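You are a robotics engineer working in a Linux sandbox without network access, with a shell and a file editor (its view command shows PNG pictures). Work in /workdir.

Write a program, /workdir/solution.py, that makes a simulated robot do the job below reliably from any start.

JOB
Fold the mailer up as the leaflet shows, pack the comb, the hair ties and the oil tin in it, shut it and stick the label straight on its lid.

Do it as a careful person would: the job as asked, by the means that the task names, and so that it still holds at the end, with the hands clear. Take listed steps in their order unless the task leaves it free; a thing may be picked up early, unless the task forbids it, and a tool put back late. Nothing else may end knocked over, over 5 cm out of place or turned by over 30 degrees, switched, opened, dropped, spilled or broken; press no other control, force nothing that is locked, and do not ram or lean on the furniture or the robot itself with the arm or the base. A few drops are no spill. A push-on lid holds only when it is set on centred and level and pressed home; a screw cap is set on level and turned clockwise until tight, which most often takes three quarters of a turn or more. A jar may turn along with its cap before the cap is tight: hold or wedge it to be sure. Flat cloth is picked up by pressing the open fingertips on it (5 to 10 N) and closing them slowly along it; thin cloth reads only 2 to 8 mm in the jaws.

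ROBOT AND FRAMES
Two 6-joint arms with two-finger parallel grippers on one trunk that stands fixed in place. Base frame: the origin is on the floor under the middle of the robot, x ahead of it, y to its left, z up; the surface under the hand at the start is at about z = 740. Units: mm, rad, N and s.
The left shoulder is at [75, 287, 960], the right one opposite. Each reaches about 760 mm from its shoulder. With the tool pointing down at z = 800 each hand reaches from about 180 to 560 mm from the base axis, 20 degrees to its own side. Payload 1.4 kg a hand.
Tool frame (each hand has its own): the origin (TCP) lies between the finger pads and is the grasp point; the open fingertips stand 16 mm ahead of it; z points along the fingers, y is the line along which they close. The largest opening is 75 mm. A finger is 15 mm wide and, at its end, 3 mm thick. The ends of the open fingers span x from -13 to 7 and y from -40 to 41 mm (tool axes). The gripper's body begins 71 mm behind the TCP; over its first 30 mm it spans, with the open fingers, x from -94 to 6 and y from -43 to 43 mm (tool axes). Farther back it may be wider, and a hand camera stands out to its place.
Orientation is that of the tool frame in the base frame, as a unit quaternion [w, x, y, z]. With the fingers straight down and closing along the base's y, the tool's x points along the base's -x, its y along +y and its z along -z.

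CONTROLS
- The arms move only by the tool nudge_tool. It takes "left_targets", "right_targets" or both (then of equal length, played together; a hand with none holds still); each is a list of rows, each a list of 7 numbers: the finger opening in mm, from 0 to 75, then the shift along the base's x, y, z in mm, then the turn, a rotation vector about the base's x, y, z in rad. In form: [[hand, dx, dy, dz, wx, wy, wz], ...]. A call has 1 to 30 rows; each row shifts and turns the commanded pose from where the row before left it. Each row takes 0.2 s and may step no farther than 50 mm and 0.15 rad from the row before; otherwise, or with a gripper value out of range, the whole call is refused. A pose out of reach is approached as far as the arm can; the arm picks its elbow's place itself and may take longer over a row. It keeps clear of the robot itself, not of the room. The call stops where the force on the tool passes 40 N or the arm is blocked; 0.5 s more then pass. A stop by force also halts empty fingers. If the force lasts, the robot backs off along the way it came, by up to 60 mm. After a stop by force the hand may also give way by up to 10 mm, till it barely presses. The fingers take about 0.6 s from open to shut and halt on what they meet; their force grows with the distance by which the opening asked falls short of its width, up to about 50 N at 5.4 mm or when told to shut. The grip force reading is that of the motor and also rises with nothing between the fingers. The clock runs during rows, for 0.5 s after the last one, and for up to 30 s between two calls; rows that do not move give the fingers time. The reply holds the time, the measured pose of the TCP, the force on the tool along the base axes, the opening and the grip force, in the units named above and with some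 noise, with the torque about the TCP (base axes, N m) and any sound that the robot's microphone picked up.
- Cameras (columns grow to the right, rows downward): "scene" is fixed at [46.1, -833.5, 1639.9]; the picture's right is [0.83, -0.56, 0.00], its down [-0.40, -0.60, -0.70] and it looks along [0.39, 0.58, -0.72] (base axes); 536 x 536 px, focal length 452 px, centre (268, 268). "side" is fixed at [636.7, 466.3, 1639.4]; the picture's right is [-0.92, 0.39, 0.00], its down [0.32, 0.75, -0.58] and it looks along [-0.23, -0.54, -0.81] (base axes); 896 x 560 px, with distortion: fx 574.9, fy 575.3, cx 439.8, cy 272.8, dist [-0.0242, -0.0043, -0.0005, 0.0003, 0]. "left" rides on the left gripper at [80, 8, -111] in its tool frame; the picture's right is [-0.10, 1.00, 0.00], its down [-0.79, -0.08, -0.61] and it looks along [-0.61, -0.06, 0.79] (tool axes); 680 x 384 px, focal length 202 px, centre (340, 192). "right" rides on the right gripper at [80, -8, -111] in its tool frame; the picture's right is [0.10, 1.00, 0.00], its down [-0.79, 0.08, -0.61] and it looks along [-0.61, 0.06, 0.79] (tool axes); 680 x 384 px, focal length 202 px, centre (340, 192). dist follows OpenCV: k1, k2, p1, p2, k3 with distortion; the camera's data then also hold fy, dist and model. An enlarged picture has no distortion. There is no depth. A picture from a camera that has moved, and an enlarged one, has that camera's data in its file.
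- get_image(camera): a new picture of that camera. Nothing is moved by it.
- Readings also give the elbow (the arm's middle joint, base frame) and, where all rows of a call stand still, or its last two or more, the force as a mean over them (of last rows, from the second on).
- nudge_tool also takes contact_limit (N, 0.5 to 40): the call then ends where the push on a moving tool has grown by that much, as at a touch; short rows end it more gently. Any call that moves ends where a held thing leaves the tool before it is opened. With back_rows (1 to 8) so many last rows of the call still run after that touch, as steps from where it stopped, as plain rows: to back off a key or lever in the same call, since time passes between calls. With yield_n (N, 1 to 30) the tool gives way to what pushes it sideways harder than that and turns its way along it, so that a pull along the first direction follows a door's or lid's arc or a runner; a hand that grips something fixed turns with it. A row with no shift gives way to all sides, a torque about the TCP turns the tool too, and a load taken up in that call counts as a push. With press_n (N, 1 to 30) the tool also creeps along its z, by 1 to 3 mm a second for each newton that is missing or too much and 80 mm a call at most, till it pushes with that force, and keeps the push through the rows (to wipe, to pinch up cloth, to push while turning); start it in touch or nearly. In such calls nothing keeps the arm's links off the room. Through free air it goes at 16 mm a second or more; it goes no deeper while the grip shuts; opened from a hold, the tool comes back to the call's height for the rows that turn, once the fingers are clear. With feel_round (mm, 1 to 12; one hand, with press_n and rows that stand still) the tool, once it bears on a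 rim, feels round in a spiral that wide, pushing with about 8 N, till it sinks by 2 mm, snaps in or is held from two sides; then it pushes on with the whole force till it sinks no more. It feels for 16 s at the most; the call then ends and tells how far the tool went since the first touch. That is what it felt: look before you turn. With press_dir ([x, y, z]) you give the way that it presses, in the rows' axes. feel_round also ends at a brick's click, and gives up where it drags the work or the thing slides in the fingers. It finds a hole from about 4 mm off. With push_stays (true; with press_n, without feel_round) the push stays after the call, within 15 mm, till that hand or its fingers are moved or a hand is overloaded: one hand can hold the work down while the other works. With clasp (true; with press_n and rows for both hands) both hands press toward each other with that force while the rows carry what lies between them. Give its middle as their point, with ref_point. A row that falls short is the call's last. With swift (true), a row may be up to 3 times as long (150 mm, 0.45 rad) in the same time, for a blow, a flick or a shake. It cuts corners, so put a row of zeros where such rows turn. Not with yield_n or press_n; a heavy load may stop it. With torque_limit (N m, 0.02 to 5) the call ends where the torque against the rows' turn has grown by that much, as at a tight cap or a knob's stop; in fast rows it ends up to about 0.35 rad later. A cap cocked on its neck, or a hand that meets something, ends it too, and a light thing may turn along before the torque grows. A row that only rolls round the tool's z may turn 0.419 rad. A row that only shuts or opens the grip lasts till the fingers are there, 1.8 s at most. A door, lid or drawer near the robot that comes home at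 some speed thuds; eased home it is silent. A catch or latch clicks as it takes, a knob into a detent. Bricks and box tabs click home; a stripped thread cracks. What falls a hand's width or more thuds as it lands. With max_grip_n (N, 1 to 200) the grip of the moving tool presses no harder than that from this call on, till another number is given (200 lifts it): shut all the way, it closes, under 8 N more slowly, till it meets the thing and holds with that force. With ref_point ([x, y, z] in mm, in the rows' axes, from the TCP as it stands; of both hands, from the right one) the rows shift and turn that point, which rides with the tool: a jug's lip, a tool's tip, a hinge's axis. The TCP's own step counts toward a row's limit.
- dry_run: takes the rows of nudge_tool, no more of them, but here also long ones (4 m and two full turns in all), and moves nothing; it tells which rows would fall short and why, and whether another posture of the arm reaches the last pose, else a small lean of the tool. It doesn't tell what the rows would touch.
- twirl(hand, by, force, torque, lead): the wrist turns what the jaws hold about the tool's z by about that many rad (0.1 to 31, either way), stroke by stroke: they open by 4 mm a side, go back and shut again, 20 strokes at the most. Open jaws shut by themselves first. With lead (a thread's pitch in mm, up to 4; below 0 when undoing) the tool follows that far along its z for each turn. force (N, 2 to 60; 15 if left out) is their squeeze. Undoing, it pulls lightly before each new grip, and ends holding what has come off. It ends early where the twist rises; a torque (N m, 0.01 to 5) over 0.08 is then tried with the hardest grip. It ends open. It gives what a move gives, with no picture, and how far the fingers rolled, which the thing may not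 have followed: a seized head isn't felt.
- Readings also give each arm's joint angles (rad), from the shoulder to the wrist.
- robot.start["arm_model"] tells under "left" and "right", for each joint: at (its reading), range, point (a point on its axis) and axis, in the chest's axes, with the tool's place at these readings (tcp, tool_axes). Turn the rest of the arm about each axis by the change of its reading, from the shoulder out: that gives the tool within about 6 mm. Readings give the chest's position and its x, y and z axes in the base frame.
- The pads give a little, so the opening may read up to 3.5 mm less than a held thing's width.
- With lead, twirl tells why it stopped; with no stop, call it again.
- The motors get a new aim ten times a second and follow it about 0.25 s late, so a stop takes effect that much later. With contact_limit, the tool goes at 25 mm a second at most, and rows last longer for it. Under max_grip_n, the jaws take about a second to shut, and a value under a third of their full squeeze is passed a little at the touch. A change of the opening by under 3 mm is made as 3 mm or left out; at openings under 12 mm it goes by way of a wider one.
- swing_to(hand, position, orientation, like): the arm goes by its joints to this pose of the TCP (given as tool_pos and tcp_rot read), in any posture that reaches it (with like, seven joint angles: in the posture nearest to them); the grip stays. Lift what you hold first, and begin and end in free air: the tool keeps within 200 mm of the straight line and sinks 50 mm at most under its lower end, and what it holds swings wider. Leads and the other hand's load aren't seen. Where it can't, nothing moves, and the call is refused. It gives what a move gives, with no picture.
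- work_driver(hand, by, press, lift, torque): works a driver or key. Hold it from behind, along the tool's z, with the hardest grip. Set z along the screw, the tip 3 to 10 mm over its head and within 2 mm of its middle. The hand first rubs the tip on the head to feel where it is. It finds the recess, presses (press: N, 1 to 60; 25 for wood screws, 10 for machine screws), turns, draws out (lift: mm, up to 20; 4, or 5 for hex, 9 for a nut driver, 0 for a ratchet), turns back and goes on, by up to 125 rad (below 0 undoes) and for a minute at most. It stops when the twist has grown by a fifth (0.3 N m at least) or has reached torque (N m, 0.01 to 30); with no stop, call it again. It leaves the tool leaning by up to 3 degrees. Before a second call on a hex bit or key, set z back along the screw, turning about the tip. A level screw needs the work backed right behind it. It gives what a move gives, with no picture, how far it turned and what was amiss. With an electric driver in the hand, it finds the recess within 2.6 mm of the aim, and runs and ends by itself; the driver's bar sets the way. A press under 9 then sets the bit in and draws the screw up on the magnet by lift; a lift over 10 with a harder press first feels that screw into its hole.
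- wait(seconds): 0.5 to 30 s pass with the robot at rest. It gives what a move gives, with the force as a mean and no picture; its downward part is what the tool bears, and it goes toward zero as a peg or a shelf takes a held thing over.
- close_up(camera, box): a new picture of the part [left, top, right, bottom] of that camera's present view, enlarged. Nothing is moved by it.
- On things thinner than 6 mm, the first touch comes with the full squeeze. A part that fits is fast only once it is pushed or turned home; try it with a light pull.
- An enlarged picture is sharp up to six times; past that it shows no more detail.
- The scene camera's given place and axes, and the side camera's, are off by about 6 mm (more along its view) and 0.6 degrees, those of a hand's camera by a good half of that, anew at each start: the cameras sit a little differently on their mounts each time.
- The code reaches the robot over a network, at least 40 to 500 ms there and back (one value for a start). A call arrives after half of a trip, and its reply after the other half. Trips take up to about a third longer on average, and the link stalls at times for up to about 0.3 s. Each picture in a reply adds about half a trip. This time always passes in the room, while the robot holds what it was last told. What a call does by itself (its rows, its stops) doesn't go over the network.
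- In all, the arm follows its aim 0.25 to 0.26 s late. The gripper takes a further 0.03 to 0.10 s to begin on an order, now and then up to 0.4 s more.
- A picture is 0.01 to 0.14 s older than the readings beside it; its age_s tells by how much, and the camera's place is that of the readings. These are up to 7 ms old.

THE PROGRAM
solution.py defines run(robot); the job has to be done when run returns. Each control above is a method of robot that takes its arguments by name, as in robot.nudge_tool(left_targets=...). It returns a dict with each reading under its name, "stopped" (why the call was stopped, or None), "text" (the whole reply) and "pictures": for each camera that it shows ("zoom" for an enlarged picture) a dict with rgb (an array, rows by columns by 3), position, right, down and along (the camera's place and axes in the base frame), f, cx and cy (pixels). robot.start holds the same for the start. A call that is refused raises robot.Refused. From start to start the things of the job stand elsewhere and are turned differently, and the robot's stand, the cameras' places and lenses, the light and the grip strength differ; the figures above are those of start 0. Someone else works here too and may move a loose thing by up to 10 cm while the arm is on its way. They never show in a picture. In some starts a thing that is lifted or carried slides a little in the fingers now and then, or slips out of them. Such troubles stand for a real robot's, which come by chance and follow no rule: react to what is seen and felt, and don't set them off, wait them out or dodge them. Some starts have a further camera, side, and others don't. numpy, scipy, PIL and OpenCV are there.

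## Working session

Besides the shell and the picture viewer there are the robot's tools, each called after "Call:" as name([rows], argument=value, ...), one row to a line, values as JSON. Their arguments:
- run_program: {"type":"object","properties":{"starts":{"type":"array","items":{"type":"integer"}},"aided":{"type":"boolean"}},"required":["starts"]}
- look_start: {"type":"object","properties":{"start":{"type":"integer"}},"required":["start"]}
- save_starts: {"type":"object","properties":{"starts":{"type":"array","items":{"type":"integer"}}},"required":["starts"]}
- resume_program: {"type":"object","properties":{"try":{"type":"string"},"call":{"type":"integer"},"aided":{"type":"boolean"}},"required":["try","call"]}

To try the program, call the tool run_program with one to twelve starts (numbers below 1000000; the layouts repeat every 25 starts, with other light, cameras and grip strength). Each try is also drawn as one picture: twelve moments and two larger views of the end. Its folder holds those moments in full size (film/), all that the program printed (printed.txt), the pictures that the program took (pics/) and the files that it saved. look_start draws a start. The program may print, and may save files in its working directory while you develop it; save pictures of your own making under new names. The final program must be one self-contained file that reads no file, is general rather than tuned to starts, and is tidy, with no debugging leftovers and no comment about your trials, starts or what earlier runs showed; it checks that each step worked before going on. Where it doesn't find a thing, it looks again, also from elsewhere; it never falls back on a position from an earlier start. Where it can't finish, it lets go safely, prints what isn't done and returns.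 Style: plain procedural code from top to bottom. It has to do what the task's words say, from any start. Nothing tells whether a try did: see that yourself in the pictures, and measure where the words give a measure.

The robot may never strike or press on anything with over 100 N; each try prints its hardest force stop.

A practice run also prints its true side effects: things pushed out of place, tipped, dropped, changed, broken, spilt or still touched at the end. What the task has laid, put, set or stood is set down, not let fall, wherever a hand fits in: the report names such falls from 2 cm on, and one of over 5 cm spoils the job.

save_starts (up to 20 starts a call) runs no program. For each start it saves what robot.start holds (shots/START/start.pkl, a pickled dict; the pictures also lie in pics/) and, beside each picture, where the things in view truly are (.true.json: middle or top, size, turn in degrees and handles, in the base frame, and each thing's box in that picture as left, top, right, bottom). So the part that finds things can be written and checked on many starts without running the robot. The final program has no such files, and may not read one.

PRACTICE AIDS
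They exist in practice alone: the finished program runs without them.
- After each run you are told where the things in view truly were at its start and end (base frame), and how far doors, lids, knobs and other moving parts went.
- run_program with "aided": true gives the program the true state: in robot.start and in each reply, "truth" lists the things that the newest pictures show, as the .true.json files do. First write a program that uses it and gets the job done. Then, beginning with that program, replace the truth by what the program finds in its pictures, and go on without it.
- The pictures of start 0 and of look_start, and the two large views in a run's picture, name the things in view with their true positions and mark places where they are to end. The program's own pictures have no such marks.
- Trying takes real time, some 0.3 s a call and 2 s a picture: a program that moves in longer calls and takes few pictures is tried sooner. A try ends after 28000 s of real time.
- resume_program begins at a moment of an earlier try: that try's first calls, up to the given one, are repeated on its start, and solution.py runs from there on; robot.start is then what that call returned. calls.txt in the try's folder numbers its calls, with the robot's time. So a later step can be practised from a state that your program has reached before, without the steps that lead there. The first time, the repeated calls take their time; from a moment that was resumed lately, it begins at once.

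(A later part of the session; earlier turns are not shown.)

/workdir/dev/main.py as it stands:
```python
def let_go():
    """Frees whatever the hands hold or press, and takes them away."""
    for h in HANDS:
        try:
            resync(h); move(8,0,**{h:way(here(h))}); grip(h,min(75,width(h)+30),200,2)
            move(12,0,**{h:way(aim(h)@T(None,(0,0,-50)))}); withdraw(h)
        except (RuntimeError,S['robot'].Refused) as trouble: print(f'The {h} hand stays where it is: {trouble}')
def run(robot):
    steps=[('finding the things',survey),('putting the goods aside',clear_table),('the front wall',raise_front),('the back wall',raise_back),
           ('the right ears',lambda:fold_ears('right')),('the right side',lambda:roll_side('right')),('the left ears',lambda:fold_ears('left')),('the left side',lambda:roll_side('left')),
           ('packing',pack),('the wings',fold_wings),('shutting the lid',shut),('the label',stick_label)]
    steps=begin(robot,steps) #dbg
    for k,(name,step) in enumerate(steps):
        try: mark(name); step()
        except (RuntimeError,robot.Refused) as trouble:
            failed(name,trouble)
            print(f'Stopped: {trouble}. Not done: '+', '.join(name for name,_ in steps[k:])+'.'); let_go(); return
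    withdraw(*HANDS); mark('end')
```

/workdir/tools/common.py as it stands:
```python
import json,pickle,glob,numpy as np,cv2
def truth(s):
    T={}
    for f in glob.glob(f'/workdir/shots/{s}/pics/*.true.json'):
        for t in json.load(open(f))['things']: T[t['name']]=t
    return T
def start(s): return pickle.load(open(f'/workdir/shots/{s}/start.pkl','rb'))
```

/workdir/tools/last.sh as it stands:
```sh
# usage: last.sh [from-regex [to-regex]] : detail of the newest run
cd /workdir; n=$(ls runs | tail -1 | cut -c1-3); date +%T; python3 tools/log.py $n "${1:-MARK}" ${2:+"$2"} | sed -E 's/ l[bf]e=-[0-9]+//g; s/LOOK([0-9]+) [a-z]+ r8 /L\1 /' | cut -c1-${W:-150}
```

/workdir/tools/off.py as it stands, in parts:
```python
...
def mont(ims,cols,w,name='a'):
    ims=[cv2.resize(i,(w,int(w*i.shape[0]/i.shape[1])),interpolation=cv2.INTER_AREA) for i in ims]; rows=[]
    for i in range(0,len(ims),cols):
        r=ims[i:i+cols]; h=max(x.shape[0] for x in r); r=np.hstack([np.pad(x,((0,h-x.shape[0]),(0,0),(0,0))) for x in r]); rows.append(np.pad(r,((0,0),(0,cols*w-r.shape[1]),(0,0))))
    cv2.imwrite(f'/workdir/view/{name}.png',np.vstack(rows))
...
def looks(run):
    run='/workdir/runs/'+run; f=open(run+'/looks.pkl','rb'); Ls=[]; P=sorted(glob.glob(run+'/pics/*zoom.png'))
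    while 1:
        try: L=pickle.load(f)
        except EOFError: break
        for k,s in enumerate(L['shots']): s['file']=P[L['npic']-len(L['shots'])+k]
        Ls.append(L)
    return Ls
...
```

```bash
cd /workdir && cat tools/off.py dev/vis.py
```

```text
import sys; sys.path.insert(0,'/workdir/tools')
from common import *
exec(open('/workdir/solution.py').read())
np.set_printoptions(suppress=True,linewidth=200,precision=1)
class R_: start=start(22)
setup(R_)
def say(*a): print(*a)
def draw(shot,B,bends,k=1):
    im=cv2.resize(shot['rgb'][...,::-1].astype('u1'),None,fx=k,fy=k,interpolation=cv2.INTER_CUBIC); im[cv2.resize(shot['clear'],None,fx=k,fy=k)<.5]//=2
    P,panel,uv,n=contour(shot,panel_frames(B,bends))
    if len(P):
        off,ok=find_edges(shot,uv,n,3)
        for u,o,f in zip(uv,off,ok): cv2.circle(im,tuple(((u*k-.5)*16).astype(int)),20,(0,0,255) if not f else (0,255,0) if abs(o)<1.3 else (255,100,0),-1,cv2.LINE_AA,4)
    return im
def mont(ims,cols,w,name='a'):
    ims=[cv2.resize(i,(w,int(w*i.shape[0]/i.shape[1])),interpolation=cv2.INTER_AREA) for i in ims]; rows=[]
    for i in range(0,len(ims),cols):
        r=ims[i:i+cols]; h=max(x.shape[0] for x in r); r=np.hstack([np.pad(x,((0,h-x.shape[0]),(0,0),(0,0))) for x in r]); rows.append(np.pad(r,((0,0),(0,cols*w-r.shape[1]),(0,0))))
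    cv2.imwrite(f'/workdir/view/{name}.png',np.vstack(rows))
import glob
def looks(run):
    run='/workdir/runs/'+run; f=open(run+'/looks.pkl','rb'); Ls=[]; P=sorted(glob.glob(run+'/pics/*zoom.png'))
    while 1:
        try: L=pickle.load(f)
        except EOFError: break
        for k,s in enumerate(L['shots']): s['file']=P[L['npic']-len(L['shots'])+k]
        Ls.append(L)
    return Ls
def reshoot(L):
    return [dict(develop(dict(rgb=cv2.imread(s['file'])[...,::-1],f=s['f'],cx=s['centre'][0],cy=s['centre'][1]),C,s['slack'],L['balls']),name=s['name']) for s in L['shots'] for C in [T(s['C'][:3,:3],s['C'][:3,3])]]
def cam_T(p): return T(A([p['right'],p['down'],p['along']]).T,p['position'])
def project(shot,P):
    """Pixels and depths of points."""
    C=shot['C']; d=(P-C[:3,3])@C[:3,:3]
    return shot['centre']+shot['f']*d[...,:2]/np.maximum(d[...,2:],1e-3),d[...,2]
def rays(shot,uv):
    d=(uv-shot['centre'])/shot['f']
    return np.concatenate([d,np.ones_like(d[...,:1])],-1)@shot['C'][:3,:3].T
def on_level(shot,uv,z):
    """Where the rays of these pixels meet the level z."""
    d=rays(shot,uv); o=shot['C'][:3,3]
    return o+d*(z-o[2])/np.minimum(d[...,2:],-1e-3)
def sample(image,uv):
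    uv=(uv-0.5).astype('f4')
    return cv2.remap(image,uv[...,0],uv[...,1],cv2.INTER_LINEAR)
def disc(radius): return cv2.getStructuringElement(cv2.MORPH_ELLIPSE,(2*int(radius)+1,)*2)
def develop(p,C,slack,balls=()):
    """Sorts a picture's pixels by hue into card (1), table (-1) and other things.
    Slack is how far the camera may be off, and the balls stand for the arms."""
    rgb=cv2.GaussianBlur(p['rgb'].astype('f4'),(0,0),0.6); red,green,blue=cv2.split(rgb); warm,yellow=red-green,green-blue
    wood=(warm>0.14*red+2)&(yellow>0.65*warm)&(yellow<1.6*warm)&(red<235)
    ratio=float(np.median(yellow[wood]/warm[wood])) if wood.sum()>3000 else 1.
    burnt=np.clip((red-232)/16,0,1); burnt*=cv2.GaussianBlur(burnt,(0,0),4)>0.33
    warm=np.maximum(warm,0.23*green*burnt)
    pink=0.66*ratio*warm-yellow; tint=np.minimum(pink,warm-0.07*red)/(red+30)
    wood=(pink<0)&(warm>0.08*red)&(yellow<2.2*ratio*warm)
    shot=dict(lens(p,C),rgb=rgb,slack=slack,pink=pink,tint=tint)
    hidden=cv2.morphologyEx(((tint<0)&~wood).astype('u1'),cv2.MORPH_OPEN,disc(2+2.3*p['f']/max(C[2,3]-TABLE,120)))
    arms=covered(shot,balls)
    return dict(shot,arms=arms,clear=1-(cv2.dilate(hidden,disc(3))|arms).astype('f4'),kind=((tint>0)-(wood&(hidden==0)).astype('f4'))*(1-arms))
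def lens(p,C): return dict(f=p['f'],centre=A(p['cx'],p['cy']),size=A(p['rgb'].shape[1::-1]),C=C)
def covered(shot,balls):
    """The part of the picture that these balls hide."""
    mask=np.zeros(shot['size'][::-1].astype(int),'u1')
    for *middle,radius in balls:
        uv,depth=project(shot,A(middle))
        if depth>radius+15: cv2.circle(mask,tuple(uv.astype(int)),int(shot['f']*radius/depth),1,-1)
    return mask
def first_hit(frames,eye,P):
    """How far along the rays from the eye to these points, as a share, the nearest card lies."""
    o=np.einsum('ki,kij->kj',eye-frames[:,:3,3],frames[:,:3,:3])[:,None]; d=(P-eye)@frames[:,:3,:3]
    t=(1.5-o[...,2])/(d[...,2]+1e-9)
    hit=(panel_at(o[...,:2]+t[...,None]*d[...,:2])==np.arange(len(frames))[:,None])&(t>0)
    return np.where(hit,t,np.inf).min(0)
def contour(shot,frames,only=slice(None)):
    """Where the picture should show the card's colour end: points, their panels, pixels and outward directions."""
    eye=shot['C'][:3,3]; panel,cut=RIM_PANEL[only],RIM_CUT[only]; M=frames[panel]
    P=np.einsum('nij,nj->ni',M[:,:3,:2],RIM[only])+M[:,:3,3]+1.5*M[:,:3,2]; out=np.einsum('nij,nj->ni',M[:,:3,:2],RIM_OUT[only])
    far=np.linalg.norm(P-eye,axis=1); view=(P-eye)/far[:,None]; facing=(view*M[:,:3,2]).sum(1)
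    face=-np.sign(facing)[:,None]*M[:,:3,2]; along=np.cross(face,out); across=np.cross(along,view)
    across*=(np.sign((across*out).sum(1))/np.linalg.norm(across,axis=1))[:,None]
    P=P+1.5*np.where(cut[:,None],face,across); pixel=far/shot['f']; aside=across*(2*pixel+1.5)[:,None]
    band=cut&(-3*(face*across).sum(1)>1.5*pixel)&(first_hit(frames,eye,P-3*face+out)>1-1/far)
    inside,beyond=np.isfinite(first_hit(frames,eye,P-aside)),np.isfinite(first_hit(frames,eye,P+aside-3*face*band[:,None]))
    shown=first_hit(frames,eye,P+out*band[:,None])>1-3/far
    near,back=shown&inside&(band|~beyond),shown&band&beyond
    P=np.vstack([P[near],(P-3*face)[back]]); across=np.vstack([across[near],-across[back]]); along=np.vstack([along[near],along[back]])
    uv,depth=project(shot,P); normal=(project(shot,P+along)[0]-uv)[:,::-1]*(1,-1)
    normal*=(np.sign(((project(shot,P+across)[0]-uv)*normal).sum(1))/(np.linalg.norm(normal,axis=1)+1e-9))[:,None]
    use=(depth>30)&(uv>4).all(1)&(uv<shot['size']-4).all(1)
    return P[use],np.r_[panel[near],panel[back]][use],uv[use],normal[use]
def edge_match(shot,uv,normal,width):
    """How well the card's colour ends within so many pixels of these places, from -1 to 1."""
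    inner,outer=uv-normal*width,uv+normal*width; kind=shot['kind']
    return np.minimum(sample(kind,inner),-sample(kind,outer)*0.7+0.3*sample(shot['clear'],outer))
def find_edges(shot,uv,normal,reach):
    """How far out along the normals the card's colour ends, and whether it does so within reach."""
    s=np.arange(-reach-4,reach+4.1,0.5); line=uv[:,None]+normal[:,None]*s[:,None]; side=normal[:,None,::-1]*(1,-1)
    tint,pink=(sum(sample(shot[k],line+side*j) for j in (-1.5,0,1.5))/3 for k in ('tint','pink'))
    inner=np.minimum(tint[:,:-16],tint[:,3:-13]); drop=1-np.minimum(tint[:,10:-6],tint[:,12:-4])/np.maximum(inner,1e-3)
    slope=tint[:,:-2]-tint[:,2:]; steepest=(slope[:,7:-7]>=slope[:,6:-8])&(slope[:,7:-7]>slope[:,8:-6])
    drop=np.where((inner>0.006)&(drop>0.62)&steepest&(sample(shot['clear'],line[:,8:-8])>0.5),np.minimum(drop,1.2),0)
    k=(drop/(1+(s[8:-8]/reach)**2)).argmax(1); i=np.arange(len(k))[:,None]; j=k[:,None]+np.arange(3,13)
    fall=np.maximum(pink[i,j]-pink[i,j+1],0)**2; sharp=fall.sum(1)>(0.014*sample(shot['rgb'],uv[None])[0,:,0])**2
    return (fall*(s[j]+0.25)).sum(1)/(fall.sum(1)+1e-9),(drop.max(1)>0)&sharp
def nudged(B,x,y,yaw): return T(Rz(yaw)@B[:3,:3],B[:3,3]+(x,y,0))
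def search_place(shots,B,bends,reach,turn):
    """The best place for the mailer on a grid so many mm and degrees round B."""
    step=max(4,reach/9); frames=panel_frames(B,bends); seen=[contour(shot,frames) for shot in shots]; best=-np.inf,B
    xy=np.mgrid[-reach:reach+1:step,-reach:reach+1:step].reshape(2,-1).T; shift=np.c_[xy,0*xy[:,0]]
    for yaw in np.linspace(-turn,turn,2*int(turn*2/step)+3):
        score=-4*(np.linalg.norm(xy,axis=1)/reach)**2-4*(yaw/turn)**2
        for shot,(P,_,_,normal) in zip(shots,seen):
            if len(P)<4: continue
            uv,depth=project(shot,((P[::2]-B[:3,3])@Rz(yaw).T+B[:3,3])+shift[:,None])
            score=score+edge_match(shot,uv,normal[::2],(0.8*step*shot['f']/np.maximum(depth,30))[...,None]).sum(1)
        if score.max()>best[0]: best=score.max(),nudged(B,*xy[score.argmax()],yaw)
    return best[1]
def agreement(shots,B,bends,name):
    """Edge points of this panel and those beyond it that the pictures bear out, less those that they gainsay."""
    frames=panel_frames(B,bends); moved=A([hangs_on(n,name) for n in NAMES])[RIM_PANEL]>0; score=0
    for shot in shots:
        _,_,uv,normal=contour(shot,frames,moved)
        if not len(uv): continue
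        off,found=find_edges(shot,uv,normal,5)
        score+=(found/(1+(off/4)**2)).sum()-0.35*(~found*sample(shot['clear'],uv[None])[0]).sum()
    return score
def search_bend(shots,B,bends,name,spread):
    step={'back':1.2,'lid':1.8}.get(name,4); turns=np.arange(-int(2.5*spread/step),int(2.5*spread/step)+1)*step; now=bends.get(name,0)
    return now+max(turns,key=lambda turn:agreement(shots,B,{**bends,name:now+turn},name)-(turn/spread)**2)
def refine(shots,B,bends,spread,prior,reaches=(8,5,3,3)):
    """Fits the mailer's place, its bends and the cameras to the edges. Prior holds what was expected of place and bends."""
    names=list(spread); count=3+len(names); moved=A([[hangs_on(n,m) for m in names] for n in NAMES]).reshape(len(NAMES),-1)
    sigma=np.r_[spread_of(prior),list(spread.values()),np.ravel([[*np.repeat(shot['slack'],3),0.4] for shot in shots])]
    x=np.zeros(len(sigma)); x[3:count]=[bends.get(n,0)-prior['bends'].get(n,0) for n in names]; shots=[dict(shot) for shot in shots]; bends=dict(bends)
    x[:3]=*(B[:2,3]-prior['B'][:2,3]),heading(prior['B'][:3,:3].T@B[:3,0]); degree=np.pi/180
    for reach in reaches:
        frames=panel_frames(B,bends); rows=[np.zeros((0,len(x)))]; offs=[[]]; panels=[[]]; shown=0
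        creases=[(pt(frames[NAMES.index(n)],(*PANELS[n][1],1.5)),frames[NAMES.index(n)][:3,:2]@(A(PANELS[n][2])[::-1]*(1,-1))) for n in names]
        for i,shot in enumerate(shots):
            P,panel,uv,normal=contour(shot,frames)
            if not len(P): continue
            off,found=find_edges(shot,uv,normal,reach); shown+=(found|(sample(shot['clear'],uv[None])[0]>0.5)).sum()
            P,panel,uv,normal,off=P[found],panel[found],uv[found],normal[found],off[found]; C=shot['C']
            g=np.c_[normal*shot['f'],-(normal*(uv-shot['centre'])).sum(1)]@C[:3,:3].T/project(shot,P)[1][:,None]
            D=np.zeros((len(P),len(x))); D[:,:2]=g[:,:2]; D[:,2]=np.cross(P-B[:3,3],g)[:,2]*degree
            for k,(o,axis) in enumerate(creases): D[:,3+k]=np.cross(P-o,g)@axis*degree*moved[panel,k]
            D[:,count+7*i:count+7*i+7]=np.c_[-g,np.cross(g,P-C[:3,3])*degree,np.ones(len(P))]
            rows.append(D); offs.append(off-x[count+7*i+6]); panels.append(panel)
        D,off=np.vstack(rows),np.concatenate(offs); dx=np.zeros(len(x))
        for width in (reach,reach/2,reach/4,reach/4):
            weight=0.5/(1+((off-D@dx)/width)**2)**2; H=(D.T*weight)@D+np.diag(sigma**-2)
            dx=np.linalg.solve(H,D.T@(weight*off)-x/sigma**2)
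        x+=dx; B=nudged(B,*dx[:3]); bends.update({n:bends.get(n,0)+d for n,d in zip(names,dx[3:])})
        for shot,d in zip(shots,dx[count:].reshape(-1,7)): shot['C']=T(rot(d[3:6]*degree)@shot['C'][:3,:3],shot['C'][:3,3]+d[:3])
    good=np.abs(off-D@dx)<1.3; cover=np.linalg.inv(H); doubt=np.sqrt(np.diag(cover))
    return dict(B=B,bends=bends,shots=shots,cover=cover,doubt=dict(zip(names,doubt[3:])),blur=np.hypot(np.hypot(*doubt[:2]),1.7*doubt[2]),count=good.sum(),share=good.sum()/max(shown,1),panels=np.concatenate(panels)[good])
def spread_of(prior): return prior['reach'],prior['reach'],prior['reach']/2
def heading(v): return np.degrees(np.arctan2(v[1],v[0]))
def top_view(shots,key,z,step=4):
    """What the pictures show on the level z, summed on a grid over the table; and the grid's points."""
    grid=np.dstack(np.meshgrid(np.arange(-100,1100,step),np.arange(-700,800,step),z)); total=0
    for shot in shots:
        uv,depth=project(shot,grid); total=total+sample(shot[key],uv)*(depth>30)
    return total.astype('f4'),grid
def search_blank(shots):
    """Where the flat blank lies, anywhere on the table."""
    view,grid=top_view(shots,'kind',TABLE+3); view=np.clip(view,-1,1); best=-np.inf,None
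    patch=np.dstack(np.mgrid[-280:281:4,-280:281:4][::-1])
    for yaw in range(0,360,4):
        inside=(panel_at(patch@Rz(yaw)[:2,:2]+(0,70))>=0).astype('u1')
        _,score,_,(col,row)=cv2.minMaxLoc(cv2.matchTemplate(view,2*inside.astype('f4')-cv2.dilate(inside,disc(6)),cv2.TM_CCORR))
        if score>best[0]: best=score,T(Rz(yaw),(*grid[row+70,col+70,:2],TABLE))@T(None,(0,-70,0))
    return best[1]
def locate(shots,prior,spread):
    """Finds the mailer near where it is expected. Spread tells by how many degrees the named panels may be off."""
    B=search_place(shots,prior['B'],prior['bends'],max(2*prior['reach'],12),max(prior['reach']*0.6,4)); bends=dict(prior['bends'])
    spread={**{n:3. if abs(bends.get(n,0))>2 else 1. for n in NAMES[1:]},**spread}
    for name in NAMES[1:]:
        if spread[name]>3 or name=='back' and bends.get(name,0)>20: bends[name]=search_bend(shots,B,bends,name,spread[name])
    return refine(shots,B,bends,spread,prior)
```

```bash
cd /workdir && python3 tools/log.py 074_start113 'MARK the back' 'let go' | sed -E 's/LOOK([0-9]+) [a-z]+ r/L\1 r/; s/ [lr][bf]e=-?[0-9]+//g' | cut -c1-190 | tail -14; ls runs/074_start108/film; python3 - <<'EOF'
import sys; sys.path.insert(0,'/workdir/tools')
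from off import *
Ls=looks('074_start108'); L=Ls[22]
ims=[cv2.imread(s['file']) for s in L['shots']]
L=Ls[24]; ims+=[cv2.imread(s['file']) for s in L['shots']]
ims=[cv2.imread('/workdir/shots/108/pics/'+f) for f in sorted(os.listdir('/workdir/shots/108/pics')) if f.endswith(('scene.png','side.png'))]
mont(ims,2,620)
print(truth(8)['label'])
EOF
```

```text
247/413 wall r [57 -61 39] e [-1 0 -3] F [0 1 5] w 2.5 o [-1 -3 0] B [0 1 -1] fw=88
248/416 dragged r [60 -60 41] e [2 1 -1] F [0 4 -2] w 2.5 o [-1 -3 0] B [4 2 -1] fw=88
252/416 L20 r8 n657 s0.83 b1.1 mv [4 3 -1] err [0 1 0] frontE+ -1(1)/-14 frontE- -0(1)/-14
253/419 tipped r [67 -61 53] e [5 2 -1] F [0 0 -3] w 2.5 o [-1 -3 0] B [3 -1 0] fw=87 row=3
255/426 round l [-118 191 43] e [1 -2 1] F [0 0 0] w 39.4 o [4 2 0] B [2 -1 0] fw=87 row=3
257/432 down l [-118 186 31] e [-1 -4 -2] F [-2 1 2] w 2.5 o [3 -3 -2] B [2 -5 0] fw=90 llw=22 lid=4
265/439 L21 r8 n647 s0.76 b1.1 mv [2 -3 0] err [-1 2 0] frontE- -0(1)/-14
267/446 STOPPED stopped in row 10 (right hand): the arm was blocked; the commanded pose is now the measure
268/448 STOPPED stopped in row 4 (right hand): the arm was blocked; the commanded pose is now the measured
269/450 STOPPED stopped in row 4 (right hand): the arm was blocked; the commanded pose is now the measured
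269/450 anchor r [-59 23 4] e [0 0 0] F [1 -1 5] w 0.0 o [0 0 0] B [0 -1 0] bw=6 fw=88 llw=22
273/450 L22 r8 n598 s0.75 b1.1 mv [0 0 0] err [-1 1 0] frontE- -0(1)/-14
274/459 TEXT ['the right forearm leant on something, up to 4 N']
275/466 raised l [-124 58 133] e [-4 2 -3] F [-2 6 0] w 2.8 o [-1 -1 3] B [0 -2 0] bw=86 fw=88 llw=2 lid=4 tf=-4
00_0s.png
01_25s.png
02_61s.png
03_95s.png
04_120s.png
05_157s.png
06_199s.png
07_251s.png
08_324s.png
09_401s.png
10_502s.png
11_613s.png
{'name': 'label', 'centre': [487.0, -290.0, 815.0], 'size': [60.0, 80.0, 0.0], 'yaw': -102.0, 'tilt': 0, 'foot_top_z': [815.0, 816.0], 'box': [57, 192, 118, 228]}
```

View /workdir/view/a.png

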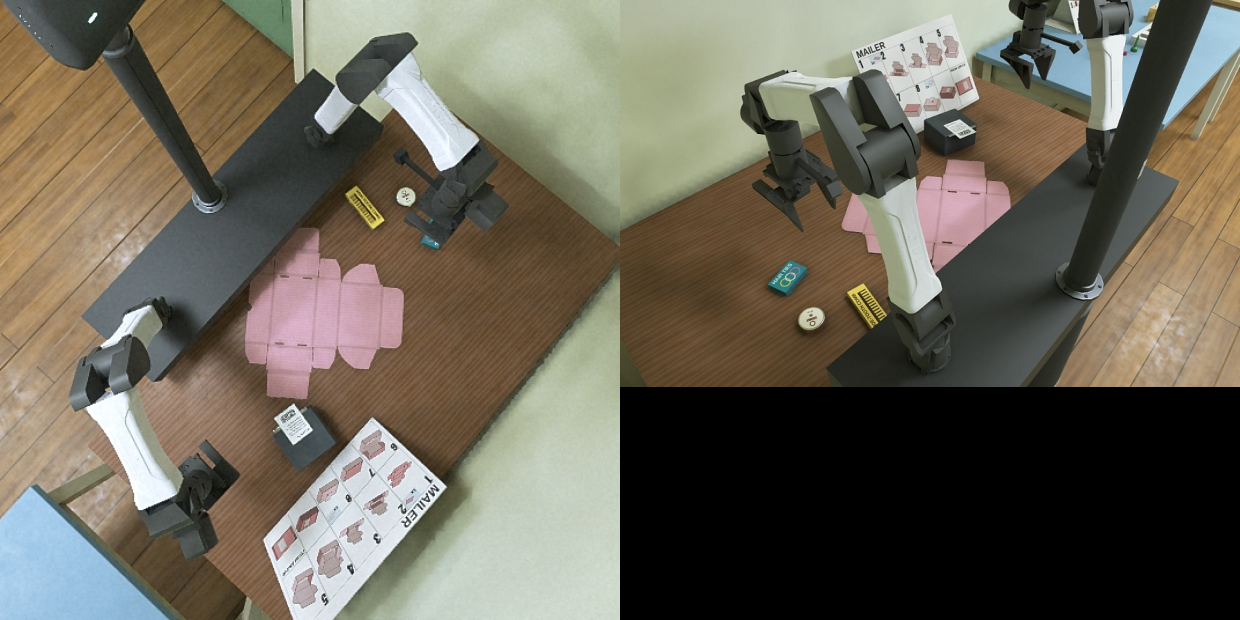

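```bash
cd /workdir && ls dev tools && wc -c dev/*.py && cat opt.json && cat tools/mk.sh
```

```text
dev:
box.py
cal.py
cal22.py
dbg.py
exp.py
goods.py
j1.py
j2.py
j3.py
j4.py
kin.py
main.py
mot.py
see.py
vis.py

tools:
blob.py
col.py
common.py
geo.py
kp.py
last.sh
lay.py
log.py
mk.sh
mock.py
mont.py
off.py
out.sh
plan.py
reach.py
t1.py
t10.py
t11.py
t12.py
t13.py
t14.py
t15.py
t16.py
t17.py
t18.py
t19.py
t2.py
t20.py
t21.py
t22.py
t3.py
t4.py
t5.py
t6.py
t7.py
t8.py
t9.py
top.py
top2.py
v1.py
v10.py
v11.py
v12.py
v2.py
v3.py
v4.py
v5.py
v6.py
v7.py
v8.py
v9.py
 3130 dev/box.py
 1472 dev/cal.py
  412 dev/cal22.py
 5084 dev/dbg.py
    1 dev/exp.py
 2899 dev/goods.py
 8409 dev/j1.py
16323 dev/j2.py
 6082 dev/j3.py
 3936 dev/j4.py
 2379 dev/kin.py
 1189 dev/main.py
13755 dev/mot.py
 7353 dev/see.py
11487 dev/vis.py
83911 total
{"halt":1,"run":"074_start113","from":"the right side","forces":[8,5,12]}
cd /workdir; cat dev/kin.py dev/box.py dev/mot.py dev/vis.py dev/cal.py dev/goods.py dev/see.py dev/j1.py dev/j2.py dev/j3.py dev/j4.py dev/dbg.py dev/main.py dev/exp.py > solution.py; python3 -m py_compile solution.py
```

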